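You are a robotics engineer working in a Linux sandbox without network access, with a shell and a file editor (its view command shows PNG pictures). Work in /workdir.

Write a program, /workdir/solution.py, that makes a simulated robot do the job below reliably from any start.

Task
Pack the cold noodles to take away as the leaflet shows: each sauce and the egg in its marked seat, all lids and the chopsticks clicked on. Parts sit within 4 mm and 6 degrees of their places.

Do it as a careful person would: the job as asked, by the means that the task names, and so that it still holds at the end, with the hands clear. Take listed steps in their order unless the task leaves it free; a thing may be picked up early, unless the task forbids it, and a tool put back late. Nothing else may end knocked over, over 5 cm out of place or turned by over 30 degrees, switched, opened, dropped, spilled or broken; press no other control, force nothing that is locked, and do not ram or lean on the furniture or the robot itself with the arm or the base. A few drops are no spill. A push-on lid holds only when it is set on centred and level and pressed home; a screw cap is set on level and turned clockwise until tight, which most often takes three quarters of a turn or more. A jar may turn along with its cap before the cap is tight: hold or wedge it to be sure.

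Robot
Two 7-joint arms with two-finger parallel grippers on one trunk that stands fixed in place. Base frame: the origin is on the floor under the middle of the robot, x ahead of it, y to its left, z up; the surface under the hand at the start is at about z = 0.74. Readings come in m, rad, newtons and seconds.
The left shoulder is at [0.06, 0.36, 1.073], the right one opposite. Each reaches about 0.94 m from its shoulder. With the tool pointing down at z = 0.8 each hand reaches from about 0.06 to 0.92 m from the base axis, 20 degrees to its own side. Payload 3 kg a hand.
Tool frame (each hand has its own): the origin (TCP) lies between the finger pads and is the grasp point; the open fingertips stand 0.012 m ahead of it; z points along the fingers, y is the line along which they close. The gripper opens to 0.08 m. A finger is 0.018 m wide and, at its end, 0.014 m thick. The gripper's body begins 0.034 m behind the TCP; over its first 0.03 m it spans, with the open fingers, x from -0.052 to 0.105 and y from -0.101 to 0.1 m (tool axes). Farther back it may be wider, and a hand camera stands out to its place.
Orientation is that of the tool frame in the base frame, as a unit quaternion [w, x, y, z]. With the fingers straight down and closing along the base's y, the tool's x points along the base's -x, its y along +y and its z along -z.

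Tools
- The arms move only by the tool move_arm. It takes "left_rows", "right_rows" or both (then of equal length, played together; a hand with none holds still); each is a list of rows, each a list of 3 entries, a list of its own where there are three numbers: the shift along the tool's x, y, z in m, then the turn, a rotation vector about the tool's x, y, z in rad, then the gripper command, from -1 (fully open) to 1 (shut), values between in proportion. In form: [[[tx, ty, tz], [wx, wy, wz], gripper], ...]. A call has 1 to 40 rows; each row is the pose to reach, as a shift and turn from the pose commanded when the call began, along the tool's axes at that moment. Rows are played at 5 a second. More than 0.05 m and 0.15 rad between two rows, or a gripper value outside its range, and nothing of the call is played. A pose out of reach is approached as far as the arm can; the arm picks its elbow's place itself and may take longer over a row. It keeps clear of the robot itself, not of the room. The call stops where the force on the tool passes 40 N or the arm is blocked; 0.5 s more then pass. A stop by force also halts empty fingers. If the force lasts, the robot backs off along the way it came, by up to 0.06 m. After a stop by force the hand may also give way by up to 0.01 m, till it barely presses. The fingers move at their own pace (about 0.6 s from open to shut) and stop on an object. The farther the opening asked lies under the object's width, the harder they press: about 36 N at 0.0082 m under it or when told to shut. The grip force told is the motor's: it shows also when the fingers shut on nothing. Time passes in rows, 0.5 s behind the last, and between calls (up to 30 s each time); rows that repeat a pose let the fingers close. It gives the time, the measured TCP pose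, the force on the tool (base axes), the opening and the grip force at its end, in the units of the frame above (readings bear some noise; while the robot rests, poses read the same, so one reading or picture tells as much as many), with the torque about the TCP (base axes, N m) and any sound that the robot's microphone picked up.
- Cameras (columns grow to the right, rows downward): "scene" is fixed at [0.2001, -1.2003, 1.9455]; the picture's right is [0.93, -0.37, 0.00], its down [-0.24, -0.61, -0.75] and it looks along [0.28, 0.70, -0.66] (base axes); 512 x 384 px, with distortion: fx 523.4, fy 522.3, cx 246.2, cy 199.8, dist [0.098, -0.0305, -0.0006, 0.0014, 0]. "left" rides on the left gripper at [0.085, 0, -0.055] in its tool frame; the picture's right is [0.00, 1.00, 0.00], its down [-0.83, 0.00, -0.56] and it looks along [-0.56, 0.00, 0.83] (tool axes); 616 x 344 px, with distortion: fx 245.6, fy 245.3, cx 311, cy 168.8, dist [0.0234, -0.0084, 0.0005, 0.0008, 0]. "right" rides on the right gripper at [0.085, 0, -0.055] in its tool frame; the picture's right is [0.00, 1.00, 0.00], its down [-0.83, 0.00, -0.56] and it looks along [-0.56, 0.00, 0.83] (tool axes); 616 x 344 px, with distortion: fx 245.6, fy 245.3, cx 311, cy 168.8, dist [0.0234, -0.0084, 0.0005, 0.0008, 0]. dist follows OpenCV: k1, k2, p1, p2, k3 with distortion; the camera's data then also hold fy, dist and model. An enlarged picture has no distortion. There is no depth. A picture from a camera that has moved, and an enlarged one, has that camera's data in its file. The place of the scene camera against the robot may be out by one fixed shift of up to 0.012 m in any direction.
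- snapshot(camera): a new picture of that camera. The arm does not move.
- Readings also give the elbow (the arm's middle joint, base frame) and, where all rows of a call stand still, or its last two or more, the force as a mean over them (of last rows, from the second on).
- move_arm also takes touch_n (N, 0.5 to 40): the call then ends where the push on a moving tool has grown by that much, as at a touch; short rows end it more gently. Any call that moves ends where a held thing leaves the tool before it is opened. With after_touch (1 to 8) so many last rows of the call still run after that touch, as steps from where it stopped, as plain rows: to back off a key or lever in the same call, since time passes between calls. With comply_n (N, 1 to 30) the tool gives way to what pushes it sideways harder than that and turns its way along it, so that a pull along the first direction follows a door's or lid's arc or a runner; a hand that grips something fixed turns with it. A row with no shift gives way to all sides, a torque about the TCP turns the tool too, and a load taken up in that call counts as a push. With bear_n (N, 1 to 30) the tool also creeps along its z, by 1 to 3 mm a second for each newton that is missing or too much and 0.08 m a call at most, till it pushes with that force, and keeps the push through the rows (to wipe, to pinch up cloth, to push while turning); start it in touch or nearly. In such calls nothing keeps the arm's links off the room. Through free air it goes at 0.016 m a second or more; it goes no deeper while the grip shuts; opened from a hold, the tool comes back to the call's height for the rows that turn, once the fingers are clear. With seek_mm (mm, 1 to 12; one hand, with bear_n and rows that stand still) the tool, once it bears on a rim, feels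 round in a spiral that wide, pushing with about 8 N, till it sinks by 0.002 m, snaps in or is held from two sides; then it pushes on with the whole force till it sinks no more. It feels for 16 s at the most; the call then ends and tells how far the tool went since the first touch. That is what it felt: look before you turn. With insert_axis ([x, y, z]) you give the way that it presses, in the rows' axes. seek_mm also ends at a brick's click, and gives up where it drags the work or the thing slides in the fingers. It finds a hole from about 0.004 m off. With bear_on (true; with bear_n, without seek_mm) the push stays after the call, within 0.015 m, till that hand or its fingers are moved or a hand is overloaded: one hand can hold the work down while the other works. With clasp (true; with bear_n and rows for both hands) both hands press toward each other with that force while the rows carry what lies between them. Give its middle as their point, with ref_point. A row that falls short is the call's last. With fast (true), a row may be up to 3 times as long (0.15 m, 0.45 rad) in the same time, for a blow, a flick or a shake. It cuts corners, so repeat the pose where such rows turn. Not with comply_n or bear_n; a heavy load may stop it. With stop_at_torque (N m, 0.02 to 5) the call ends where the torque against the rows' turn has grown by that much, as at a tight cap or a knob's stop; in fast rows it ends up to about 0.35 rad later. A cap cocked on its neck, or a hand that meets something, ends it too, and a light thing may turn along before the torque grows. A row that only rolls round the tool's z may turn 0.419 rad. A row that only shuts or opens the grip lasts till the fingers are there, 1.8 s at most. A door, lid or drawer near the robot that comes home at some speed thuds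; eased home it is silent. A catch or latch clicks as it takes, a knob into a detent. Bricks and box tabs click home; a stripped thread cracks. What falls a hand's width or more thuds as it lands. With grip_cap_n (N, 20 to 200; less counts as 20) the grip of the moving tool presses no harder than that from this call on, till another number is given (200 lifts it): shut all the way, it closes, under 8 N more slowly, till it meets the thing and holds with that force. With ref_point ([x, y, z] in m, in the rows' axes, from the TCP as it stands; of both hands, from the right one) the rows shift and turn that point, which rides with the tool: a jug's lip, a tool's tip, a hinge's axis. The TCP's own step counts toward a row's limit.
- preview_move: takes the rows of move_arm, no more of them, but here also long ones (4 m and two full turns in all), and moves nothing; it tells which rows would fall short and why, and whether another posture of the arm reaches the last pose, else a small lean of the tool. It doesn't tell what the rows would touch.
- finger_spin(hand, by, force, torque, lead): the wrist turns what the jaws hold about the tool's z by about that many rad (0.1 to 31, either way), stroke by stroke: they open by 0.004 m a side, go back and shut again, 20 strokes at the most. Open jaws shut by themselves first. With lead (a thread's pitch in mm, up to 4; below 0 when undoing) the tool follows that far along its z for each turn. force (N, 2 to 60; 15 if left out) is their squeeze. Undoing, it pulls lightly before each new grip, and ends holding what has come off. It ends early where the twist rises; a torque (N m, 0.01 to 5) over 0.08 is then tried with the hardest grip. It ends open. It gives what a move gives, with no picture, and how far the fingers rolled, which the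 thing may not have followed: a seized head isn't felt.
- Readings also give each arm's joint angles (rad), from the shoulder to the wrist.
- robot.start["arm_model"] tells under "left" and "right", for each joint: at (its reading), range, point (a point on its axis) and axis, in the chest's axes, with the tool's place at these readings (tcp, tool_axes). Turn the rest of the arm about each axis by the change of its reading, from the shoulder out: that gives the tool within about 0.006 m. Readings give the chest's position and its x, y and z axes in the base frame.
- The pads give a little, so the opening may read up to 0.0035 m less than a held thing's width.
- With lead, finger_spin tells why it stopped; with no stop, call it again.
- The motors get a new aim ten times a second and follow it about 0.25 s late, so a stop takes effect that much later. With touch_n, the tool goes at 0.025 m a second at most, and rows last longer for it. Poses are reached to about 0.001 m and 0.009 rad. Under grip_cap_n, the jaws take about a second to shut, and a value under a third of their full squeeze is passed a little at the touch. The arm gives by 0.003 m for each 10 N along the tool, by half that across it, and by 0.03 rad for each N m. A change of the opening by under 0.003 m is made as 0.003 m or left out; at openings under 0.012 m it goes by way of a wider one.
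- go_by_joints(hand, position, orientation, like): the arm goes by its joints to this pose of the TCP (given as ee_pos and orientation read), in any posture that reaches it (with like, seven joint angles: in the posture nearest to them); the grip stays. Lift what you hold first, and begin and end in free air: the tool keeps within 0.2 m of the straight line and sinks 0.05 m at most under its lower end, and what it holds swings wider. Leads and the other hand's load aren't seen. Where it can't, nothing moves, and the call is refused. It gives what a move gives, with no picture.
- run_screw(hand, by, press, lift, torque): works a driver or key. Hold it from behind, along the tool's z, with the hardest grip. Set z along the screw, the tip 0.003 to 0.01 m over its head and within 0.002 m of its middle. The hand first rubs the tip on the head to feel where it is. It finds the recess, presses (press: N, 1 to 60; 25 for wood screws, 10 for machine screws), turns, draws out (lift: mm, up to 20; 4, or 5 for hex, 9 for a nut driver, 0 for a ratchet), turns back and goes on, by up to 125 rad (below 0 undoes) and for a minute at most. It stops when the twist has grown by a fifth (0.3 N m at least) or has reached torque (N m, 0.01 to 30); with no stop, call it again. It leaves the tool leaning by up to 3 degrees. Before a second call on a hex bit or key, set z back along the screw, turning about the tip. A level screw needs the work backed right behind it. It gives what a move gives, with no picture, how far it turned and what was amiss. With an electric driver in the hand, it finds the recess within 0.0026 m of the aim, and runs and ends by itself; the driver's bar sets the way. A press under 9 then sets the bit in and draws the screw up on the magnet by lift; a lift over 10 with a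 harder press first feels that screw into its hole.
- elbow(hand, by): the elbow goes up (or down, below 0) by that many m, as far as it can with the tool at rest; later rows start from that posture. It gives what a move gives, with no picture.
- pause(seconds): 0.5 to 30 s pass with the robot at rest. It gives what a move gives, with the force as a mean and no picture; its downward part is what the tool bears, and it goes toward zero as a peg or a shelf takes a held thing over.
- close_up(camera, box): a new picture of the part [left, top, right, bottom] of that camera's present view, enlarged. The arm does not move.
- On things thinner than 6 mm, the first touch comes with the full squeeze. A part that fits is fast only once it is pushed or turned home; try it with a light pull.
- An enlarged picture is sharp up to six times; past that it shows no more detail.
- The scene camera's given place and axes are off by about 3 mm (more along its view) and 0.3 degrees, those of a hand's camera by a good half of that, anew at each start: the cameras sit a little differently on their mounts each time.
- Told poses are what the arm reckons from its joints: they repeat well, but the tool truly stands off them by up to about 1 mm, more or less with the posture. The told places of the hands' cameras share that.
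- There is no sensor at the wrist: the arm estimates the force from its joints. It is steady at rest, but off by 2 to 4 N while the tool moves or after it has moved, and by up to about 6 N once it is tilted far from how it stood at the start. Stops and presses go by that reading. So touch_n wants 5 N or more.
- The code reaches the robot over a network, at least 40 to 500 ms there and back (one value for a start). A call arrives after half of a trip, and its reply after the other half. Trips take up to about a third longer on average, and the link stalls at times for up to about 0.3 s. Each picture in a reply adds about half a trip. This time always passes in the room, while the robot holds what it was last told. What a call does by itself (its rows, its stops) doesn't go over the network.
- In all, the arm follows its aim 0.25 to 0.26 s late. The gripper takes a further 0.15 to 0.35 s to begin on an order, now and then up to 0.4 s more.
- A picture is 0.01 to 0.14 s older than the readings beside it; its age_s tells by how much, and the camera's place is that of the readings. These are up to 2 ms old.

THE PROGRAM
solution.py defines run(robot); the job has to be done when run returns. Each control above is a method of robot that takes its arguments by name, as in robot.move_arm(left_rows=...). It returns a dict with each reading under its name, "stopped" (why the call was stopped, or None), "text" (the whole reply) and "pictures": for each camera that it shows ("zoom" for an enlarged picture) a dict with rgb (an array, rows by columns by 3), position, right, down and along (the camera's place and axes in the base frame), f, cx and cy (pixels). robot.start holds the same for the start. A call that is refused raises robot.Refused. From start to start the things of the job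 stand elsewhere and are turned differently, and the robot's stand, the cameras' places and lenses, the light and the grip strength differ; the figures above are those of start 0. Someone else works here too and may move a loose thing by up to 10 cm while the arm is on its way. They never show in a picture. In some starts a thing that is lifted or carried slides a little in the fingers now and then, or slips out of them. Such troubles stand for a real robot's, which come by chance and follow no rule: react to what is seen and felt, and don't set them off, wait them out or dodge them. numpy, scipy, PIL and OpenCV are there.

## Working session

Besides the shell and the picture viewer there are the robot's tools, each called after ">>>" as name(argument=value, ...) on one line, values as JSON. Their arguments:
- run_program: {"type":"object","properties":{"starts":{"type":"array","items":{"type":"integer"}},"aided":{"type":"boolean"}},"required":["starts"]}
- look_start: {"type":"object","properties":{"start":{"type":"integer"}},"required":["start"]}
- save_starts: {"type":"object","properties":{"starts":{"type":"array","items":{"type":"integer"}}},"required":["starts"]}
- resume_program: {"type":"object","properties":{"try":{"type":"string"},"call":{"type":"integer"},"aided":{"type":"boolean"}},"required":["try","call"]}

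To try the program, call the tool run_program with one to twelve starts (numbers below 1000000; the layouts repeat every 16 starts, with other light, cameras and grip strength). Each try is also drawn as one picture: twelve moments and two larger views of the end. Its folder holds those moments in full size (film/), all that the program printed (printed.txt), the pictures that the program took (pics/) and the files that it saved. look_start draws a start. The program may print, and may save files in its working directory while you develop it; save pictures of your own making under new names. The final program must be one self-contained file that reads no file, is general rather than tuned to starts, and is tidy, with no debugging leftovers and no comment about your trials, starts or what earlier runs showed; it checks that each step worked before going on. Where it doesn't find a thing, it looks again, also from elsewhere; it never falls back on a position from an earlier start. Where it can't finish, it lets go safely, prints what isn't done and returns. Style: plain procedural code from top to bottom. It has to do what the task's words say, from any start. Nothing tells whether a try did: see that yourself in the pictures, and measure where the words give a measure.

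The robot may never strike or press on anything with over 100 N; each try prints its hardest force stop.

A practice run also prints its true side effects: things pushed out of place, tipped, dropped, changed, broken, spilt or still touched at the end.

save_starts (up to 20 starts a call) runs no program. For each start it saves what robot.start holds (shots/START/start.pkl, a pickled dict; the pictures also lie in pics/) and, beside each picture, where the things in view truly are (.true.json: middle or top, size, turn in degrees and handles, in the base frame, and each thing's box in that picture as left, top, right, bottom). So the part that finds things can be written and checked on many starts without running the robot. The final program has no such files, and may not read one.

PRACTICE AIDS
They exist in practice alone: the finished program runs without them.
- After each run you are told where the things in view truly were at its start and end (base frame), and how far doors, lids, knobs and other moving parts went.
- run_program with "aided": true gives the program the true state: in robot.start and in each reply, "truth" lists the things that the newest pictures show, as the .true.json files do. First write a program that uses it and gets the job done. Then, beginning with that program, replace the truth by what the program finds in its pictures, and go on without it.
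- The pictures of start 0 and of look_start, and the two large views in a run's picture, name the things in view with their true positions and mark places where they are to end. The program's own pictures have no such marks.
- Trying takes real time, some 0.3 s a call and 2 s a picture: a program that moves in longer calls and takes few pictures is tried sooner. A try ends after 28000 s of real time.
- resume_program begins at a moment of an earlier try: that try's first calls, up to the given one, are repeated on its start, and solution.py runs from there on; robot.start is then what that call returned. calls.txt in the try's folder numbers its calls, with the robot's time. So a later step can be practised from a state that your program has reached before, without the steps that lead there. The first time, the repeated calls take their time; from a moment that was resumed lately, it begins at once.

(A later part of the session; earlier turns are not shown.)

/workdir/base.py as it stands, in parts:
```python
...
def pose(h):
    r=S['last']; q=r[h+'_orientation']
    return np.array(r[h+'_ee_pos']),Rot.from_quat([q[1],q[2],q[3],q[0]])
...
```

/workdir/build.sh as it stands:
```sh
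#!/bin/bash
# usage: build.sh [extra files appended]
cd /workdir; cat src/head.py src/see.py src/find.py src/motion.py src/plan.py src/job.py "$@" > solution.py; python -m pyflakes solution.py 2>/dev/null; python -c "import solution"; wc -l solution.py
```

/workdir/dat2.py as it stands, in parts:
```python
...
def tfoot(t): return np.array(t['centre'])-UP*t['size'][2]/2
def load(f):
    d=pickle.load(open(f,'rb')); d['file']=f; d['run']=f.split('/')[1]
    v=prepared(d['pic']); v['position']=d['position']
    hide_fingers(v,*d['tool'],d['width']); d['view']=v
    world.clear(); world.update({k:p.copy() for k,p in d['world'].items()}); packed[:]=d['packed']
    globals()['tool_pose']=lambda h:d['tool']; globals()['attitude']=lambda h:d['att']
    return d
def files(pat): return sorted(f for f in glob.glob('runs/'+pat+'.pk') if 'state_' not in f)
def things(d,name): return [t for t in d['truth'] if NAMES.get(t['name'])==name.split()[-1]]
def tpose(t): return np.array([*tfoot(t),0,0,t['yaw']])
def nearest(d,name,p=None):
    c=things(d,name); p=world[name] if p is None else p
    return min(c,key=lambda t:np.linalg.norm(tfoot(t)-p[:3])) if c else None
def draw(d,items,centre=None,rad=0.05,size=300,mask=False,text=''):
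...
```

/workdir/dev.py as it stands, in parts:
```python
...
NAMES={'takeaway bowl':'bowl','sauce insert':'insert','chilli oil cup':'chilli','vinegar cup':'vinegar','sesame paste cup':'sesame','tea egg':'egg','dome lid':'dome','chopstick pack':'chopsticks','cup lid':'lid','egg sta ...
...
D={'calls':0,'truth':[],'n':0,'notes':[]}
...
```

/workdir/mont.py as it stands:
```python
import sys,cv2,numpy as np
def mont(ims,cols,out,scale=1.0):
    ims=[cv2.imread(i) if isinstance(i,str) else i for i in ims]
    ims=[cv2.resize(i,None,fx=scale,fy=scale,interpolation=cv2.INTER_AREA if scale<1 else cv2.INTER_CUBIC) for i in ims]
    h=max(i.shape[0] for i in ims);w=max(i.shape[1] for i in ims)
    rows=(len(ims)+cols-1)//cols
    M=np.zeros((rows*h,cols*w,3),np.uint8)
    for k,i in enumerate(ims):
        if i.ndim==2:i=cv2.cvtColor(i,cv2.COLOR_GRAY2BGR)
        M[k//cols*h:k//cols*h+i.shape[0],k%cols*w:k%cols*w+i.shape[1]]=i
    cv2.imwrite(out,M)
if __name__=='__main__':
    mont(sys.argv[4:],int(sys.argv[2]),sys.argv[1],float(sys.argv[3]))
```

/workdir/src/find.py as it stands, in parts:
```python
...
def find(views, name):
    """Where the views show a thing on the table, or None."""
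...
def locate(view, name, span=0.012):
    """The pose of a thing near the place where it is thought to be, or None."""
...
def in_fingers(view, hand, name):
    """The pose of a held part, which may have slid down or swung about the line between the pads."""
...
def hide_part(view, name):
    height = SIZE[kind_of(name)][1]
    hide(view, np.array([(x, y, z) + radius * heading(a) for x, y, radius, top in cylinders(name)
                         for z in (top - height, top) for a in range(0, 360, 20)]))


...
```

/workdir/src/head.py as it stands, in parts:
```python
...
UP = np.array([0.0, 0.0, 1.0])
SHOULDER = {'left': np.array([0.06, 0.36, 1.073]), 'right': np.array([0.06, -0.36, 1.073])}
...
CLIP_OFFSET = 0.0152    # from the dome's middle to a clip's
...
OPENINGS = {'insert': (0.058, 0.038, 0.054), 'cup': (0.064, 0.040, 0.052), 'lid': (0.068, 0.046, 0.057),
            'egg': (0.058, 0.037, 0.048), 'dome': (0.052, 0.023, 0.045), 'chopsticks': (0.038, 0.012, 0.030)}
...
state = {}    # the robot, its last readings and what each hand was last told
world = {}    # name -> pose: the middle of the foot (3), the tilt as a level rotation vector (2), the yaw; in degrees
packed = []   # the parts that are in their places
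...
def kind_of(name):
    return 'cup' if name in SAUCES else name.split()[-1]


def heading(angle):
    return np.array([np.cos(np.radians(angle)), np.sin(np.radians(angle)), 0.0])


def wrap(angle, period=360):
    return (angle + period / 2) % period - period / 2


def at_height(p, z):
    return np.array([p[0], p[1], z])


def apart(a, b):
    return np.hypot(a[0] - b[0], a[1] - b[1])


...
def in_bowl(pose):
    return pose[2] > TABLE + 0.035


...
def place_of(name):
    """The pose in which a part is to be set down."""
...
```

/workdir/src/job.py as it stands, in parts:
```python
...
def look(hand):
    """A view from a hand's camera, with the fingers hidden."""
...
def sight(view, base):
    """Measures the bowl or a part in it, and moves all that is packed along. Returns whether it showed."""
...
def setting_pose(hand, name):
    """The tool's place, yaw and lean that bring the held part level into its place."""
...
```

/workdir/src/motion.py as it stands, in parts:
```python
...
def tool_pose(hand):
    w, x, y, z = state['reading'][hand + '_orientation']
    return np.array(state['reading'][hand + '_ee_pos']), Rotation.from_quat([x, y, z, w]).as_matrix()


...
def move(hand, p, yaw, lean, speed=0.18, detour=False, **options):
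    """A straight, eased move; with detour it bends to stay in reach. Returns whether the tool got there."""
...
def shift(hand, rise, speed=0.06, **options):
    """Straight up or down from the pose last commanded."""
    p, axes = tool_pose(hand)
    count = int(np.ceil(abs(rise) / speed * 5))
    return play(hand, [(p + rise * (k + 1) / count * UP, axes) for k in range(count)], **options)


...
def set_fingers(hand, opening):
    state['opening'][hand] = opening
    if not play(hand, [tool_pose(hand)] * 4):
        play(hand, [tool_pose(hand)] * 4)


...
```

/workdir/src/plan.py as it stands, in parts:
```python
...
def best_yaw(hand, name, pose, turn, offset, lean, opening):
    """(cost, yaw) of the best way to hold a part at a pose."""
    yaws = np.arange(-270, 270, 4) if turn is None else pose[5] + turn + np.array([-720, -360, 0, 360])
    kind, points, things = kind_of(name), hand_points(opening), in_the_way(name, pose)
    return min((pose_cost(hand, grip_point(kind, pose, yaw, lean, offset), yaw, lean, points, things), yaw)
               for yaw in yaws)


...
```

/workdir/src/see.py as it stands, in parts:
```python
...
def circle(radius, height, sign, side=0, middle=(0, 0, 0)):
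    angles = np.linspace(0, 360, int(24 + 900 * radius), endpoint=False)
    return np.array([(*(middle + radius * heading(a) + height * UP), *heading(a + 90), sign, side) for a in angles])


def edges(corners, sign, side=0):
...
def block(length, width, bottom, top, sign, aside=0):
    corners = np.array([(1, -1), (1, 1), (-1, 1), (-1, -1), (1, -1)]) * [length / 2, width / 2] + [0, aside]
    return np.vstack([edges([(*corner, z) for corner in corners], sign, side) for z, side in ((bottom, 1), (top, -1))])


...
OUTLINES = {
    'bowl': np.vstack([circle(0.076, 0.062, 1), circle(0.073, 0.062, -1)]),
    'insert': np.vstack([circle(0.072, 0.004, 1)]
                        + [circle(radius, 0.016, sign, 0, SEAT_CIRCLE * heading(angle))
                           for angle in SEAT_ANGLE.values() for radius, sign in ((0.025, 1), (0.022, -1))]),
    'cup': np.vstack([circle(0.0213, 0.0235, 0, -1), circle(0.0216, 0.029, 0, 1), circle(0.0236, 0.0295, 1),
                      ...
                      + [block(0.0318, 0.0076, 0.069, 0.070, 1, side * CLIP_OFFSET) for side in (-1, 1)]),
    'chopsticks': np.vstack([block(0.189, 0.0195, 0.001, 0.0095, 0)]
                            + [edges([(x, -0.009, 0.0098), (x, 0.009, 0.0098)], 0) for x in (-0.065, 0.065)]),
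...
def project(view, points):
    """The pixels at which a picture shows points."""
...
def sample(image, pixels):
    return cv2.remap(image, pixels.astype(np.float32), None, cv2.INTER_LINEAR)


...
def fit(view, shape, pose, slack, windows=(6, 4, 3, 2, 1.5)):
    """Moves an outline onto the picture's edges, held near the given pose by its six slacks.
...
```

View /workdir/v/a.png

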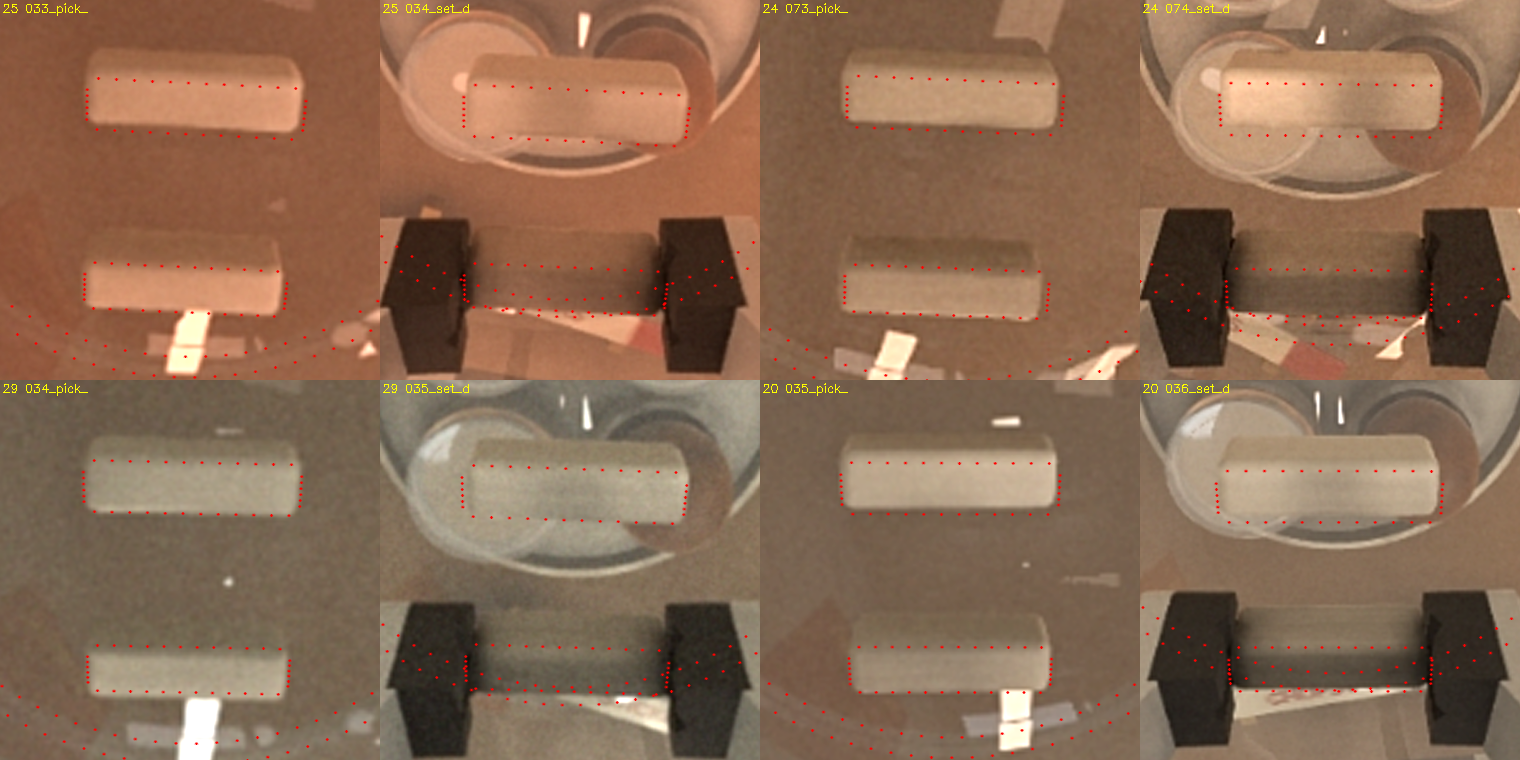

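```bash
cd /workdir && cat > h2.py <<'E'
from dat2 import *
OUTLINES['clips']=np.vstack([block(0.0318, 0.0076, 0.069, 0.070, 0, side * CLIP_OFFSET) for side in (-1, 1)])
def clip_yaw(view,pose):
    turns=np.arange(-8,8.1,0.25); xs,ys=np.linspace(-.0125,.0125,15),np.arange(-.024,.024,.0003)
    sc=[]
    for t in turns:
        pts=pose[:3]+0.069*UP+xs[:,None,None]*heading(pose[5]+t)+ys[None,:,None]*heading(pose[5]+t+90)
        px=project(view,pts); g=np.diff(sample(view['image'],px),axis=1)/view['grain']
        g=g/np.sqrt(1+(g*g).sum(axis=2,keepdims=True)/4)*(sample(view['free'],px)[:,1:,None]>.99)
        sc.append((g.mean(axis=0)**2).sum())
    return pose[5]+turns[np.argmax(sc)]
R={}
for f in files('026_start*/*'):
    d=pickle.load(open(f,'rb'))
    if d['name']!='dome' and not(d['name']=='chopsticks' and d['tag'] in('set_down','sits_in_place')): continue
    d=load(f); t=nearest(d,'dome')
    if t is None or d['tag']=='survey': continue
    v=d['view']
    p=in_fingers(v,d['hand'],'dome') if d['held']=='dome' else locate(v,'dome')
    if p is None: continue
    if d['held']=='chopsticks': hide_part(v,'chopsticks')
    fits=[fit(v,'clips',p+[0,0,0,0,0,k],(.002,.002,.001,0,0,5),(4,3,2,1.5)) for k in(-4,0,4)]
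    s,q=max(fits,key=lambda r:r[0])
    e=[wrap(y-t['yaw'],180) for y in (p[5],q[5],clip_yaw(v,p))]
    R.setdefault((d['name'],d['tag']),[]).append(e+[s])
for k,e in R.items():
    e=np.array(e); print(k,len(e),'mean',e.mean(0).round(2),'sd',e.std(0).round(2),'max',np.abs(e).max(0).round(1))
E
python h2.py
```

```text
('dome', 'pick_up') 22 mean [ 0.98 -0.14 -0.02  0.59] sd [1.07 0.66 0.49 0.08] max [3.3 1.7 0.9 0.8]
('dome', 'set_down') 10 mean [ 0.75  0.41 -0.52  0.52] sd [0.71 1.79 0.82 0.08] max [2.  3.9 2.4 0.6]
('dome', 'sits_in_place') 6 mean [ 1.54  0.4  -1.    0.58] sd [1.66 0.96 1.11 0.05] max [3.8 2.2 3.1 0.7]
('chopsticks', 'set_down') 16 mean [ 1.17 -0.51  0.05  0.25] sd [0.94 2.88 1.26 0.18] max [3.8 7.1 4.2 0.5]
('chopsticks', 'sits_in_place') 16 mean [ 1.23 -0.02  0.22  0.64] sd [0.95 0.7  1.62 0.09] max [3.8 2.2 3.9 0.8]
```

```bash
cd /workdir && cat > tlib.py <<'E'

import glob
def restore(robot,*runs):
    """Finds the look of these runs that was taken where the arms now stand, and takes its state."""
    best=None
    for run in runs:
        for f in sorted(glob.glob('/workdir/runs/%s/0*.pk'%run)+glob.glob('/workdir/runs/%s/1*.pk'%run)):
            d=pickle.load(open(f,'rb')); e=np.linalg.norm(d['tool'][0]-robot.start[d['hand']+'_ee_pos'])
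            if best is None or e<best[0]-1e-5: best=e,f,d,run
    e,f,d,run=best; say('restored',f,round(e,4))
    s=pickle.load(open(sorted(glob.glob('/workdir/runs/%s/state_*.pk'%run))[0],'rb'))
    world.clear(); world.update(d['world']); packed[:]=d['packed']; state.update(s['state'])
    state.update(robot=robot,reading=robot.start,held=d['held'],hand=d['hand']); D['name']=d['name']
    for h in SHOULDER: state['opening'][h]=robot.start[h+'_grip_width']
    if d['held']: state['opening'][d['hand']]=OPENINGS[kind_of(d['held'])][1]; state['taken at']=None
    return d['hand']
def tru(robot,*names,cam=None):
    T=robot.snapshot(camera=cam or state['hand'])['truth']
    return ' '.join('%s %s y%.0f t%d'%(NAMES[t['name']][:3],t['centre'],t['yaw'],t['tilt']) for t in T if NAMES.get(t['name']) in names)
def say(*a): print(*a); print(*a,file=OUT)
OUT=sys.stdout
E
cat > tx.py <<'E'
def _test(robot):
    h=restore(robot,'026_start22','026_start20','026_start28'); name='chopsticks'
    view=look(h); hide_part(view,name); sight(view,'dome')
    p,yaw,lean=setting_pose(h,name)
    move(h,at_height(p,tool_pose(h)[0][2]),yaw,lean,0.1); move(h,p+0.006*UP,yaw,lean,0.06)
    for k in range(-2,9):
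        move(h,p-0.002*k*UP,yaw,lean,0.01); r=state['reading']
        say(k*2,round((tool_pose(h)[0]-p)[2]*1000,1),r[h+'_contact_force'],r.get('heard'),r['stopped'],tru(robot,'chopsticks'))
    say(tru(robot,'dome'))
    set_fingers(h,0.03); say(state['reading'].get('heard')); state['held']=None
    shift(h,0.03); say(state['reading'].get('heard'),tru(robot,'chopsticks','dome'))
E
./build.sh dev.py tlib.py tx.py
```

```text
1029 solution.py
```

>>> resume_program(try="026_start22", call=212, aided=true)

```text
start 22: the program ran to its end; ended at 428 s after 32 calls; force stops 0; side effects: none; picture: runs/029_start22/film.png
truly, at the start (base frame, m): takeaway bowl middle [0.732, 0.04, 0.771], turned -91.0 degrees; sauce insert middle [0.644, 0.275, 0.748], turned -81.0 degrees; chilli oil cup middle [0.719, -0.167, 0.755], turned -114.0 degrees; vinegar cup middle [0.816, -0.282, 0.755], turned -80.0 degrees; sesame paste cup middle [0.73, -0.084, 0.755], turned -100.0 degrees; tea egg middle [0.863, -0.125, 0.771], turned -86.0 degrees; cup lid middle [0.578, -0.083, 0.744], turned -100.0 degrees; cup lid middle [0.587, -0.177, 0.744], turned -78.0 degrees; cup lid middle [0.647, -0.307, 0.744], turned -83.0 degrees; dome lid middle [0.829, 0.271, 0.775], turned -85.0 degrees; chopstick pack middle [0.603, 0.065, 0.757], turned -90.0 degrees; chopstick rest middle [0.603, 0.06, 0.746], turned -90.0 degrees
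truly, at the end (base frame, m): takeaway bowl middle [0.734, 0.04, 0.771], turned -91.0 degrees; sauce insert middle [0.734, 0.041, 0.8], turned -81.0 degrees; chilli oil cup middle [0.759, 0.076, 0.811], turned -78.0 degrees; vinegar cup middle [0.768, 0.018, 0.811], turned -84.0 degrees; sesame paste cup middle [0.701, 0.066, 0.811], turned 152.0 degrees; tea egg middle [0.71, 0.009, 0.823], turned -6.0 degrees; cup lid middle [0.759, 0.075, 0.826], turned -92.0 degrees; cup lid middle [0.768, 0.018, 0.826], turned -66.0 degrees; cup lid middle [0.701, 0.066, 0.824], turned -19.0 degrees; dome lid middle [0.734, 0.04, 0.832], turned -81.0 degrees; chopstick pack middle [0.733, 0.039, 0.869], turned -82.0 degrees; chopstick rest middle [0.603, 0.06, 0.746], turned -90.0 degrees; egg stand middle [0.863, -0.125, 0.747], turned -86.0 degrees; leaflet middle [1.069, -0.003, 0.873], turned -96.0 degrees
restored /workdir/runs/026_start22/039_set_down.pk 0.0005
-4 3.5 [-0.6, 0.9, -0.4] None None cho [0.732, 0.04, 0.873] y-82 t0
-2 2.4 [-1.3, 0.4, -0.8] None None cho [0.733, 0.041, 0.872] y-82 t0
0 0.1 [-1.1, 0.4, -1.6] None None cho [0.733, 0.039, 0.87] y-82 t0
2 -1.8 [-2.4, 0.4, 0.1] None None cho [0.732, 0.04, 0.869] y-82 t1
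4 -3.1 [-2.6, 0.5, 1.3] None None cho [0.733, 0.04, 0.867] y-82 t1
6 -5.4 [-4.3, 0.2, 3.5] None None cho [0.733, 0.04, 0.866] y-82 t2
8 -7.7 [-4.1, 0.4, 4.0] None None cho [0.733, 0.04, 0.866] y-82 t3
10 -9.7 [0.0, -0.6, 3.8] None None cho [0.733, 0.04, 0.865] y-82 t4
12 -10.6 [-2.0, -1.3, 7.7] None None cho [0.733, 0.04, 0.865] y-82 t4
14 -11.0 [-4.4, 0.7, 13.3] None None cho [0.733, 0.04, 0.865] y-82 t5
16 -11.3 [-6.7, 3.0, 19.8] None None cho [0.733, 0.04, 0.866] y-82 t5
dom [0.733, 0.04, 0.832] y-81 t0
None
None dom [0.734, 0.04, 0.832] y-81 t0 cho [0.733, 0.039, 0.869] y-82 t7
packed 9 t=426 cpu=0 | ins1.0 chi1.1 vin1.7 ses1.0 lid1.0 lid0.0 lid0.0 egg2.1 dom0.0 !!cho1.4 dz10 t7 |
```

>>> resume_program(try="026_start20", call=220, aided=true)

```text
start 20: the program ran to its end; ended at 390 s after 32 calls; force stops 0; side effects: none; picture: runs/030_start20/film.png
truly, at the start (base frame, m): takeaway bowl middle [0.79, 0.034, 0.771], turned -87.0 degrees; sauce insert middle [0.64, 0.261, 0.748], turned -97.0 degrees; chilli oil cup middle [0.686, -0.165, 0.755], turned -103.0 degrees; vinegar cup middle [0.789, -0.262, 0.755], turned -68.0 degrees; sesame paste cup middle [0.731, -0.092, 0.755], turned -81.0 degrees; tea egg middle [0.806, -0.167, 0.771], turned -93.0 degrees; cup lid middle [0.597, -0.082, 0.744], turned -89.0 degrees; cup lid middle [0.606, -0.185, 0.744], turned -86.0 degrees; cup lid middle [0.689, -0.292, 0.744], turned -109.0 degrees; dome lid middle [0.831, 0.317, 0.775], turned -95.0 degrees; chopstick pack middle [0.607, 0.056, 0.757], turned -86.0 degrees; chopstick rest middle [0.608, 0.051, 0.746], turned -86.0 degrees; egg stand middle [0.806, -0.167, 0.747], turned -93.0 degrees
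truly, at the end (base frame, m): takeaway bowl middle [0.791, 0.034, 0.771], turned -87.0 degrees; sauce insert middle [0.792, 0.035, 0.8], turned -97.0 degrees; chilli oil cup middle [0.825, 0.06, 0.811], turned -78.0 degrees; vinegar cup middle [0.818, 0.002, 0.811], turned 78.0 degrees; sesame paste cup middle [0.765, 0.068, 0.811], turned -107.0 degrees; tea egg middle [0.759, 0.009, 0.823], turned -13.0 degrees; cup lid middle [0.825, 0.06, 0.824], turned -105.0 degrees; cup lid middle [0.818, 0.002, 0.824], turned 46.0 degrees; cup lid middle [0.765, 0.068, 0.824], turned -69.0 degrees; dome lid middle [0.791, 0.034, 0.831], turned -96.0 degrees; chopstick pack middle [0.791, 0.033, 0.859], turned -95.0 degrees; chopstick rest middle [0.61, 0.051, 0.746], turned -87.0 degrees; leaflet middle [1.027, -0.065, 0.873], turned -103.0 degrees; egg stand middle [0.806, -0.167, 0.747], turned -93.0 degrees
restored /workdir/runs/026_start20/040_set_down.pk 0.0005
-4 3.7 [1.2, -0.9, 1.0] None None cho [0.792, 0.033, 0.87] y-95 t5
-2 2.5 [1.3, -0.9, 1.5] None None cho [0.79, 0.034, 0.868] y-95 t5
0 1.2 [-1.4, -1.5, 3.2] None None cho [0.79, 0.033, 0.867] y-95 t4
2 -0.9 [-3.0, -0.6, 6.4] None None cho [0.791, 0.033, 0.866] y-95 t4
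4 -3.0 [-0.6, -2.1, 8.1] None None cho [0.791, 0.033, 0.864] y-95 t4
6 -4.5 [-0.1, -3.1, 9.3] None None cho [0.792, 0.034, 0.863] y-95 t3
8 -9.8 [1.1, -0.9, 6.0] snap None cho [0.792, 0.034, 0.859] y-95 t0
10 -10.1 [3.1, 0.0, 6.8] None None cho [0.791, 0.034, 0.859] y-95 t0
12 -10.3 [2.6, 0.5, 9.9] None None cho [0.791, 0.034, 0.859] y-95 t0
14 -10.4 [1.3, 2.7, 14.6] None None cho [0.791, 0.034, 0.859] y-95 t0
16 -10.6 [-3.0, 4.0, 23.6] None None cho [0.791, 0.034, 0.859] y-95 t0
dom [0.791, 0.034, 0.831] y-96 t0
None
None dom [0.791, 0.034, 0.831] y-96 t0 cho [0.791, 0.033, 0.859] y-95 t0
packed 9 t=390 cpu=0 | ins1.4 chi0.9 vin0.2 ses1.1 lid0.0 lid0.0 lid0.0 egg0.2 dom0.0 cho1.0 |
```

```bash
cd /workdir && cat > h2.py <<'E'
from dat2 import *
def mk(ends,sign,dense=1,w=0.0076):
    c=[block(0.0318, w, 0.069, 0.070, sign, side * CLIP_OFFSET) for side in (-1, 1)]
    c=np.vstack(c)
    if not ends: c=c[np.abs(c[:,3])>.5]; c=c[np.abs(c[:,0])<.0135]
    return np.vstack([circle(0.072, 0.0565, 1), circle(0.080, 0.006, 1), circle(0.0738, 0.006, -1)]+[c]*dense)
V={'old':mk(1,1),'long':mk(0,1),'long2':mk(0,1,2),'long0':mk(0,0,2)}
R={}
for f in files('026_start*/*'):
    d=pickle.load(open(f,'rb'))
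    if d['name']!='dome' and not(d['name']=='chopsticks' and d['tag'] in('set_down','sits_in_place')) and not f.endswith('001_survey.pk'): continue
    d=load(f); t=nearest(d,'dome') if 'dome' in world else things(d,'dome')[0]
    if t is None or d['tag']=='survey' and d['name']: continue
    v=d['view']
    if d['held']=='chopsticks': hide_part(v,'chopsticks')
    for k,o in V.items():
        OUTLINES['dome']=o; v.pop('dome',None)
        p=in_fingers(v,d['hand'],'dome') if d['held']=='dome' else locate(v,'dome') if d['name'] else find([v],'dome')
        if p is None: print('none',f,k); continue
        e=(p[:3]-tfoot(t))*1000
        R.setdefault((d['name'] or '',d['tag'],k),[]).append([e[:2]@heading(t['yaw'])[:2],e[:2]@heading(t['yaw']+90)[:2],e[2],wrap(p[5]-t['yaw'],180)])
for k,e in sorted(R.items()):
    e=np.array(e); print(k,len(e),'mean',e.mean(0).round(1),'sd',e.std(0).round(1),'max',np.abs(e).max(0).round(1))
E
time python h2.py
```

```text
none runs/026_start30/001_survey.pk long
none runs/026_start31/001_survey.pk long
('', 'survey', 'long') 8 mean [ 1.3 -2.4  0.   0.1] sd [1.3 1.8 0.  3.7] max [3.6 6.3 0.  4.9]
('', 'survey', 'long0') 10 mean [ 1.4 -2.6  0.  -1.7] sd [1.2 1.6 0.  3.1] max [3.6 6.3 0.  5.6]
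('', 'survey', 'long2') 10 mean [ 1.4 -2.6  0.  -1.7] sd [1.2 1.6 0.  3.1] max [3.6 6.3 0.  5.6]
('', 'survey', 'old') 10 mean [ 1.8 -2.7  0.  -1. ] sd [1.4 1.6 0.  2.5] max [4.  6.4 0.  4.5]
('chopsticks', 'set_down', 'long') 16 mean [-0.4  0.2 -1.1  1.2] sd [0.9 0.7 0.9 0.9] max [1.8 1.6 2.9 3.8]
('chopsticks', 'set_down', 'long0') 16 mean [-0.3 -0.  -0.8  1.2] sd [1.1 0.7 0.7 0.9] max [2.4 1.5 2.4 3.8]
('chopsticks', 'set_down', 'long2') 16 mean [-0.3 -0.  -0.8  1.2] sd [1.1 0.7 0.7 0.9] max [2.4 1.5 2.3 3.8]
('chopsticks', 'set_down', 'old') 16 mean [-0.2  0.1 -0.8  1.2] sd [1.1 0.7 0.6 0.9] max [2.5 1.5 2.5 3.8]
('chopsticks', 'sits_in_place', 'long') 16 mean [-0.5 -0.1 -1.2  1.2] sd [0.6 0.6 0.4 1. ] max [1.7 1.9 1.7 3.8]
('chopsticks', 'sits_in_place', 'long0') 16 mean [-0.5  0.  -1.   1.2] sd [0.5 0.6 0.7 1. ] max [1.4 1.4 2.  3.8]
('chopsticks', 'sits_in_place', 'long2') 16 mean [-0.5 -0.  -1.3  1.2] sd [0.5 0.7 0.5 1. ] max [1.4 2.  2.1 3.8]
('chopsticks', 'sits_in_place', 'old') 16 mean [-0.4 -0.  -1.1  1.2] sd [0.6 0.6 0.3 1. ] max [1.7 1.8 1.5 3.8]
('dome', 'pick_up', 'long') 22 mean [-0.2  0.6  0.   0.5] sd [0.4 0.4 0.  2.9] max [1.  1.3 0.  6.9]
('dome', 'pick_up', 'long0') 22 mean [-0.2  0.6  0.   1. ] sd [0.4 0.4 0.  2.8] max [1.  1.2 0.  6.8]
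('dome', 'pick_up', 'long2') 22 mean [-0.2  0.6  0.   1. ] sd [0.4 0.4 0.  2.8] max [1.  1.3 0.  6.8]
('dome', 'pick_up', 'old') 22 mean [-0.2  0.6  0.   1. ] sd [0.5 0.4 0.  1.1] max [0.9 1.3 0.  3.3]
('dome', 'set_down', 'long') 10 mean [-0.1  0.3 -0.2  1. ] sd [0.5 0.9 0.8 1. ] max [0.9 2.5 1.7 3. ]
('dome', 'set_down', 'long0') 10 mean [0.1 0.1 0.  0.8] sd [0.8 0.7 0.7 1. ] max [1.9 1.1 1.8 2.6]
('dome', 'set_down', 'long2') 10 mean [-0.1  0.3 -0.3  0.7] sd [0.6 0.9 0.8 1. ] max [0.9 2.5 1.7 2.5]
('dome', 'set_down', 'old') 10 mean [-0.1  0.3 -0.2  0.8] sd [0.6 0.9 0.8 0.7] max [1.  2.5 1.7 2. ]
('dome', 'sits_in_place', 'long') 6 mean [-0.5  0.2 -0.7  1.5] sd [0.4 0.3 0.6 1.8] max [1.  0.6 1.8 4.2]
('dome', 'sits_in_place', 'long0') 6 mean [-0.5  0.1 -0.4  1.4] sd [0.4 0.3 0.5 1.7] max [0.9 0.6 1.2 4.1]
('dome', 'sits_in_place', 'long2') 6 mean [-0.5  0.2 -0.5  1.4] sd [0.4 0.3 0.5 1.8] max [0.9 0.6 1.4 4.1]
('dome', 'sits_in_place', 'old') 6 mean [-0.4  0.1 -0.6  1.5] sd [0.5 0.3 0.7 1.7] max [0.9 0.6 1.6 3.8]
real	0m58.468s
user	0m58.017s
sys	0m0.624s
```

```bash
cd /workdir && cat > h3.py <<'E'
from dat2 import *
def mk(ends,sign,dense=1,w=0.0076):
    c=[block(0.0318, w, 0.069, 0.070, sign, side * CLIP_OFFSET) for side in (-1, 1)]
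    c=np.vstack(c)
    if not ends: c=c[np.abs(c[:,3])>.5]; c=c[np.abs(c[:,0])<.0135]
    return np.vstack([circle(0.072, 0.0565, 1), circle(0.080, 0.006, 1), circle(0.0738, 0.006, -1)]+[c]*dense)
V={'old':mk(1,1),'long':mk(0,1),'long0':mk(0,0),'old0':mk(1,0)}
R={}
for f in files('026_start*/*'):
    d=pickle.load(open(f,'rb'))
    if d['name']!='dome' and not(d['name']=='chopsticks' and d['tag'] in('set_down','sits_in_place')): continue
    d=load(f); t=nearest(d,'dome')
    if t is None or d['tag']=='survey': continue
    v=d['view']
    if d['held']=='chopsticks': hide_part(v,'chopsticks')
    for k,o in V.items():
      for y0 in (-3,3):
        OUTLINES['dome']=o
        s,p=fit(v,'dome',tpose(t)+[.001,-.001,0,0,0,y0],(.003,.003,.002,0,0,10))
        e=(p[:3]-tfoot(t))*1000
        R.setdefault((d['name'] or '',d['tag'],k),[]).append([e[:2]@heading(t['yaw'])[:2],e[:2]@heading(t['yaw']+90)[:2],e[2],wrap(p[5]-t['yaw'],180)])
for k,e in sorted(R.items()):
    e=np.array(e); print(k,len(e),'mean',e.mean(0).round(1),'sd',e.std(0).round(1),'max',np.abs(e).max(0).round(1))
E
time python h3.py
```

```text
('chopsticks', 'set_down', 'long') 32 mean [-0.   0.5 -1.1 -0.2] sd [1.  0.4 0.4 2.9] max [2.4 1.5 2.4 3.9]
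('chopsticks', 'set_down', 'long0') 32 mean [-0.   0.5 -1.1 -0.2] sd [1.  0.4 0.4 3. ] max [2.4 1.5 2.4 3.8]
('chopsticks', 'set_down', 'old') 32 mean [-0.   0.5 -1.1 -0.4] sd [1.  0.4 0.4 3.6] max [2.4 1.6 2.3 6.5]
('chopsticks', 'set_down', 'old0') 32 mean [-0.   0.5 -1.1 -0.4] sd [0.9 0.4 0.4 3.5] max [2.4 1.5 2.3 6.7]
('chopsticks', 'sits_in_place', 'long') 32 mean [-0.3  0.1 -1.3  0.9] sd [0.6 0.5 0.5 2.6] max [1.3 0.9 2.7 7.1]
('chopsticks', 'sits_in_place', 'long0') 32 mean [-0.3  0.1 -1.2  0.9] sd [0.6 0.4 0.6 2. ] max [1.3 0.9 2.7 5.2]
('chopsticks', 'sits_in_place', 'old') 32 mean [-0.3  0.1 -1.3 -0.1] sd [0.5 0.5 0.5 2. ] max [1.2 0.8 2.7 6.4]
('chopsticks', 'sits_in_place', 'old0') 32 mean [-0.3  0.2 -1.3  0.2] sd [0.5 0.4 0.6 0.9] max [1.1 0.8 2.8 3.6]
('dome', 'pick_up', 'long') 44 mean [-0.2  0.6  0.1 -0.1] sd [0.4 0.4 0.3 2.1] max [0.9 1.3 0.7 4.4]
('dome', 'pick_up', 'long0') 44 mean [-0.2  0.6  0.1 -0.3] sd [0.4 0.4 0.3 2.1] max [0.9 1.3 0.7 4.6]
('dome', 'pick_up', 'old') 44 mean [-0.2  0.6  0.1 -0.2] sd [0.4 0.4 0.3 0.5] max [1.  1.3 0.6 1.5]
('dome', 'pick_up', 'old0') 44 mean [-0.2  0.6  0.  -0.2] sd [0.4 0.4 0.3 0.5] max [1.  1.3 0.6 1.6]
('dome', 'set_down', 'long') 20 mean [-0.   0.6 -0.3  0.5] sd [0.5 0.5 0.4 4.6] max [0.9 1.4 0.9 7.9]
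('dome', 'set_down', 'long0') 20 mean [-0.   0.5 -0.2  0.6] sd [0.5 0.4 0.4 2.9] max [0.9 1.3 1.  6.3]
('dome', 'set_down', 'old') 20 mean [-0.   0.6 -0.3 -1. ] sd [0.5 0.5 0.4 3.1] max [0.8 1.5 1.  6.2]
('dome', 'set_down', 'old0') 20 mean [-0.   0.6 -0.2 -1. ] sd [0.5 0.5 0.4 3.2] max [0.9 1.3 0.9 6.1]
('dome', 'sits_in_place', 'long') 12 mean [-0.3  0.1 -0.6  0.5] sd [0.4 0.3 0.7 1.3] max [0.8 0.5 1.8 3.2]
('dome', 'sits_in_place', 'long0') 12 mean [-0.3  0.1 -0.6  0.4] sd [0.4 0.3 0.7 1.3] max [0.8 0.5 1.8 3.3]
('dome', 'sits_in_place', 'old') 12 mean [-0.3  0.1 -0.7  0.1] sd [0.4 0.3 0.8 0.5] max [0.8 0.5 1.8 0.9]
('dome', 'sits_in_place', 'old0') 12 mean [-0.3  0.1 -0.6 -0.1] sd [0.4 0.3 0.7 0.5] max [0.8 0.5 1.7 1.1]
real	0m4.995s
user	0m4.991s
sys	0m0.184s
```

```bash
cd /workdir && cat > h4.py <<'E'
from dat2 import *
def mk(w,L=0.189,x0=.065):
    return np.vstack([block(L, w, 0.001, 0.0095, 0)]+[edges([(x, -0.009, 0.0098), (x, 0.009, 0.0098)], 0) for x in (-x0, x0)])
V={'195':mk(.0195),'190':mk(.019),'186':mk(.0186)}
R={}
for f in files('026_start*/*'):
    d=pickle.load(open(f,'rb'))
    if d['name']!='chopsticks' or d['tag']=='survey': continue
    d=load(f); t=nearest(d,'chopsticks')
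    if t is None or t['tilt']>1: continue
    v=d['view']; tp=tpose(t)
    tag=d['tag']+(' bowl' if in_bowl(tp) and not d['held'] else '')
    if d['held']: tag+=' %.2f'%apart(d['tool'][0],tp)
    for k,o in V.items():
        OUTLINES['chopsticks']=o
        s,p=fit(v,'chopsticks',tp,(.003,.003,.002,2,2,10))
        e=(p[:3]-tfoot(t))*1000; a=heading(d['att'][0])[:2]*(1 if abs(wrap(d['att'][0]-t['yaw'],180))<45 else 0)+heading(t['yaw'])[:2]*(abs(wrap(d['att'][0]-t['yaw'],180))>=45)
        R.setdefault((tag,k),[]).append([e[:2]@a,np.cross(a,e[:2]),e[2],p[3:5]@a,np.cross(a,p[3:5]),wrap(p[5]-t['yaw'],180),s])
for k,e in sorted(R.items()):
    e=np.array(e); print(k,len(e),'mean',e.mean(0).round(1),'sd',e.std(0).round(1))
E
time python h4.py 2>&1 | grep -v Depre
```

```text
  R.setdefault((tag,k),[]).append([e[:2]@a,np.cross(a,e[:2]),e[2],p[3:5]@a,np.cross(a,p[3:5]),wrap(p[5]-t['yaw'],180),s])
('pick_up', '186') 18 mean [-0.7 -0.2  0.1  0.  -0.2  0.1  0.6] sd [0.6 0.5 0.3 0.  0.4 0.4 0.1]
('pick_up', '190') 18 mean [-0.9 -0.1  0.6 -0.  -0.1 -0.   0.8] sd [0.7 0.6 0.3 0.1 0.5 0.4 0.1]
('pick_up', '195') 18 mean [-0.9 -0.2  0.5  0.  -0.1 -0.   0.9] sd [0.6 0.6 0.3 0.1 0.4 0.3 0. ]
('pick_up bowl', '186') 13 mean [-0.1 -0.  -0.3  0.   0.3  0.1  0.4] sd [0.3 0.2 0.3 0.1 0.3 0.2 0.4]
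('pick_up bowl', '190') 13 mean [-0.2  0.  -0.3 -0.   0.2  0.1  0.4] sd [0.4 0.2 0.4 0.1 0.3 0.1 0.4]
('pick_up bowl', '195') 13 mean [-0.2  0.1 -0.3 -0.   0.2  0.   0.3] sd [0.4 0.3 0.5 0.  0.3 0.1 0.3]
('set_down 0.03', '186') 1 mean [-0.9 -0.4 -1.1 -0.1  0.6  0.1  0.6] sd [0. 0. 0. 0. 0. 0. 0.]
('set_down 0.03', '190') 1 mean [-0.7 -0.1 -1.3 -0.1  0.5  0.6  0.5] sd [0. 0. 0. 0. 0. 0. 0.]
('set_down 0.03', '195') 1 mean [-1.   0.1 -0.9 -0.1  0.7  0.1  0.5] sd [0. 0. 0. 0. 0. 0. 0.]
('set_down 0.08', '186') 7 mean [-0.7 -0.1 -0.1  0.   0.2 -0.1  0.8] sd [0.5 0.5 0.3 0.1 0.3 0.4 0.1]
('set_down 0.08', '190') 7 mean [-0.6 -0.1 -0.3 -0.   0.1 -0.1  0.8] sd [0.5 0.7 0.2 0.1 0.2 0.3 0.2]
('set_down 0.08', '195') 7 mean [-0.6 -0.  -0.5 -0.   0.  -0.   0.6] sd [0.5 0.7 0.3 0.1 0.2 0.3 0.1]
('sits_in_place bowl', '186') 5 mean [ 0.  -0.  -0.9 -0.1 -0.   0.   0.7] sd [0.3 0.6 0.2 0.1 0.1 0.2 0.1]
('sits_in_place bowl', '190') 5 mean [-0.  -0.1 -0.8 -0.1 -0.1 -0.   0.8] sd [0.3 0.7 0.2 0.1 0.1 0.3 0.1]
('sits_in_place bowl', '195') 5 mean [ 0.  -0.2 -1.   0.   0.1 -0.   0.7] sd [0.3 0.8 0.3 0.1 0.1 0.3 0.1]
real	0m1.990s
user	0m2.016s
sys	0m0.172s
```

```bash
cd /workdir && python - <<'E'
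def sub(f,a,b,n=1):
    s=open(f).read(); assert s.count(a)>=1,(f,a); open(f,'w').write(s.replace(a,b) if n==0 else s.replace(a,b,n))
sub('src/see.py',"block(0.189, 0.0195,","block(0.189, 0.019,")
E
cat > h5.py <<'E'
from dat2 import *
import sys
for s in (29,20,22,24,25,27,28):
    f=sorted(glob.glob('runs/026_start%d/state_*.pk'%s))[-1]; st=pickle.load(open(f,'rb'))
    world.clear(); world.update(st['world']); packed[:]=st['packed']
    print(s,'bowl',world['bowl'][:2].round(3),'cho',world['chopsticks'][[0,1,5]].round(3),'goal',place_of('chopsticks')[5].round(0))
    name='chopsticks'
    for hand in SHOULDER:
      for turn in (0,180):
        row=[]
        for offset in (0.028,0.032,0.04,0.055,0.07,0.08):
            c=[(best_yaw(hand,name,world[name],turn,offset,l,.038)[0],best_yaw(hand,name,place_of(name),turn,offset,l,.03)[0]) for l in range(5,50,5)]
            k=int(np.argmin([a+b for a,b in c]))
            row.append('%.1f@%d'%(sum(c[k]),5+5*k) if sum(c[k])<99 else ('t' if min(a for a,b in c)>99 else '')+('p' if min(b for a,b in c)>99 else '')+'-')
        print('   ',hand,turn,row)
E
python h5.py
```

```text
29 bowl [0.787 0.032] cho [ 0.616  0.044 58.571] goal 77.0
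    left 0 ['t-', 't-', 't-', 't-', 't-', 't-']
    left 180 ['p-', 'p-', 'p-', 'p-', 'p-', 'p-']
    right 0 ['tp-', 'tp-', 'tp-', 'tp-', 'tp-', 'tp-']
    right 180 ['-', '-', '-', '-', '-', 't-']
20 bowl [0.79  0.035] cho [ 0.606  0.055 94.374] goal 85.0
    left 0 ['0.3@30', '0.3@30', '0.2@30', '0.2@25', '0.2@25', '0.2@25']
    left 180 ['p-', 'p-', 'p-', 'p-', 'p-', 'p-']
    right 0 ['p-', 'p-', 'p-', 'p-', 'p-', 'p-']
    right 180 ['3.1@15', '3.7@10', 't-', '1.4@40', '0.4@40', '0.3@35']
22 bowl [0.732 0.04 ] cho [ 0.603  0.065 90.225] goal 99.0
    left 0 ['t-', 't-', 't-', '0.5@35', '0.3@35', '0.2@30']
    left 180 ['t-', 't-', 't-', 't-', 't-', 't-']
    right 0 ['t-', 't-', 'tp-', 'p-', 'p-', 'p-']
    right 180 ['t-', 't-', 't-', 't-', 't-', 't-']
24 bowl [0.763 0.045] cho [ 0.593  0.059 81.081] goal 115.0
    left 0 ['t-', 't-', 't-', '1.1@45', '0.3@45', '0.3@40']
    left 180 ['-', 'p-', 'p-', 'p-', 'p-', 'p-']
    right 0 ['tp-', 'tp-', 'tp-', 'tp-', 'p-', 'p-']
    right 180 ['tp-', 'p-', 'p-', 'p-', 'p-', 'p-']
25 bowl [0.776 0.079] cho [ 0.604  0.067 80.919] goal 105.0
    left 0 ['t-', 't-', 't-', 't-', 't-', '2.1@45']
    left 180 ['-', '2.3@5', '1.3@5', 'p-', 'p-', 'p-']
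    right 0 ['tp-', 'tp-', 'tp-', 'tp-', 'tp-', 'tp-']
    right 180 ['p-', 'p-', 'p-', 'p-', 'p-', 'p-']
27 bowl [0.761 0.062] cho [ 0.596  0.067 95.645] goal 90.0
    left 0 ['t-', 't-', '0.9@30', '0.3@30', '0.2@30', '0.2@25']
    left 180 ['t-', 't-', 't-', 't-', '-', '-']
    right 0 ['p-', 'p-', 'p-', 'p-', 'p-', 'p-']
    right 180 ['t-', 't-', 't-', 't-', '2.2@40', '0.4@40']
28 bowl [0.778 0.085] cho [ 0.65   0.052 90.629] goal 102.0
    left 0 ['t-', 't-', 't-', 't-', 't-', 't-']
    left 180 ['t-', 't-', '-', 'p-', 'p-', 'p-']
    right 0 ['tp-', 'tp-', 'tp-', 'tp-', 'tp-', 'tp-']
    right 180 ['tp-', 'tp-', '-', '1.1@40', '0.9@40', '0.8@40']
```

```bash
cd /workdir && cat > h1.py <<'E'
from dat2 import *
ims=[]
for s in (26,31):
    L=[f for f in files('026_start%d/*'%s) if pickle.load(open(f,'rb'))['name']=='chopsticks']
    for f in (L[1],L[2]):
        d=load(f); ims.append(draw(d,[]))
mont(ims,2,'v/a.png')
print(things(d,'rest'))
E
python h1.py; python -c "
import json
for t in json.load(open('/workdir/shots/3/pics/000_scene.true.json')):
    if 'rest' in str(t) or 'chop' in str(t): print(t)
" 2>&1 | cut -c1-300
```

```text
[{'name': 'chopstick rest', 'centre': [0.635, 0.051, 0.746], 'size': [0.13, 0.05, 0.012], 'yaw': -100.0, 'tilt': 0, 'foot_top_z': [0.74, 0.752]}]
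```

View /workdir/v/a.png

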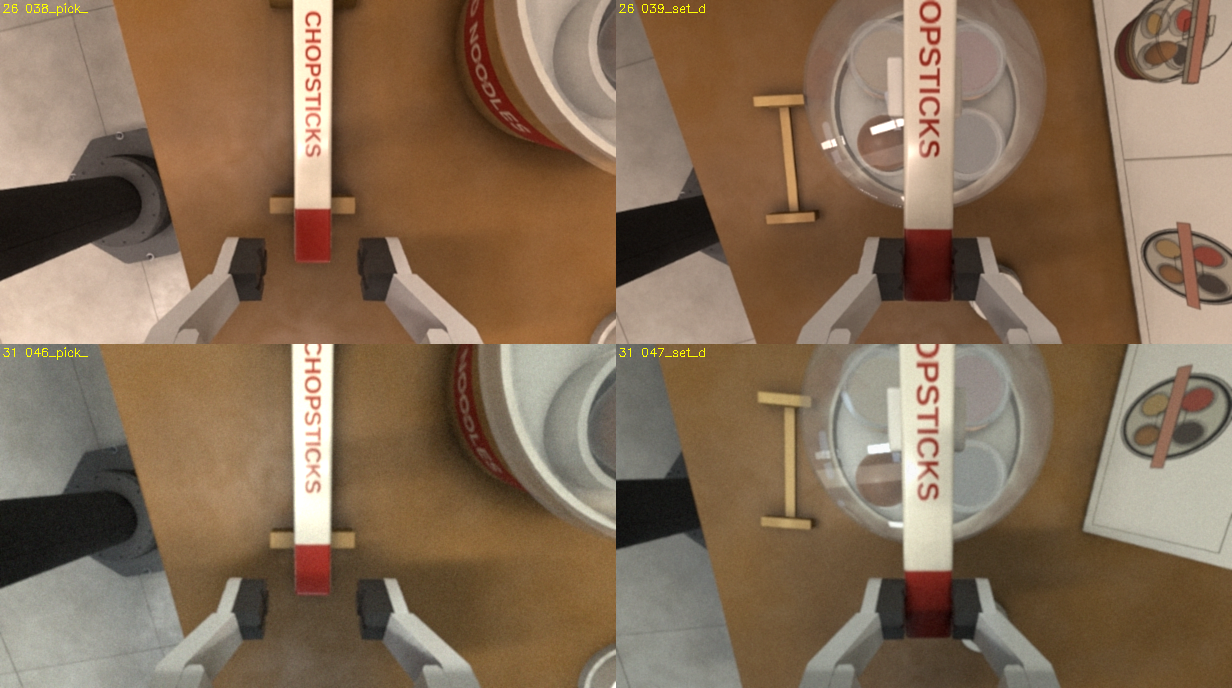

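```bash
cd /workdir && cat > h6.py <<'E'
import glob,json,numpy as np,re
rows={}
for f in glob.glob('shots/*/pics/000_scene.true.json'):
    s=int(f.split('/')[1]); T=json.load(open(f)); T=T if isinstance(T,list) else T.get('things',T)
    g=lambda n:[t for t in T if t['name']==n][0]
    try: rows[s]=[*g('takeaway bowl')['centre'][:2],g('takeaway bowl')['yaw'],g('sauce insert')['yaw'],g('dome lid')['yaw'],*g('chopstick pack')['centre'][:2],g('chopstick pack')['yaw']]
    except Exception as e: print(s,e)
for s in sorted(rows): print(s,rows[s])
E
python h6.py | head -30; ls v | head -50; ls start0/pics
```

```text
0 [0.752, 0.051, -103.0, -88.0, -85.0, 0.593, 0.057, -105.0]
1 [0.76, 0.061, -107.0, -93.0, -79.0, 0.585, 0.065, -81.0]
2 [0.789, 0.053, -101.0, -100.0, -97.0, 0.571, 0.063, -92.0]
3 [0.793, 0.04, -92.0, -98.0, -120.0, 0.624, 0.056, -84.0]
4 [0.79, 0.034, -87.0, -97.0, -95.0, 0.607, 0.056, -86.0]
5 [0.742, 0.063, -112.0, -93.0, -91.0, 0.601, 0.055, -90.0]
6 [0.732, 0.04, -91.0, -81.0, -85.0, 0.603, 0.065, -90.0]
7 [0.786, 0.043, -90.0, -93.0, -93.0, 0.597, 0.056, -81.0]
8 [0.761, 0.045, -101.0, -67.0, -77.0, 0.594, 0.059, -99.0]
9 [0.775, 0.078, -85.0, -77.0, -87.0, 0.605, 0.066, -99.0]
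10 [0.778, 0.06, -89.0, -105.0, -75.0, 0.63, 0.06, -102.0]
11 [0.759, 0.061, -79.0, -90.0, -85.0, 0.597, 0.066, -84.0]
12 [0.778, 0.085, -91.0, -79.0, -93.0, 0.65, 0.052, -90.0]
13 [0.787, 0.034, -89.0, -99.0, -88.0, 0.617, 0.046, -121.0]
14 [0.742, 0.052, -76.0, -94.0, -84.0, 0.596, 0.052, -85.0]
15 [0.774, 0.056, -93.0, -95.0, -89.0, 0.636, 0.055, -100.0]
a.png
b.png
c.png
cal.pkl
h_chopsticks.png
h_cup.png
h_dome.png
h_egg.png
h_insert.png
h_lid.png
l.png
mounts.pkl
o1.txt
o2.txt
s0.txt
s1.txt
sc.png
see_old.py
000_left.json
000_left.png
000_right.json
000_right.png
000_scene.json
000_scene.png
```

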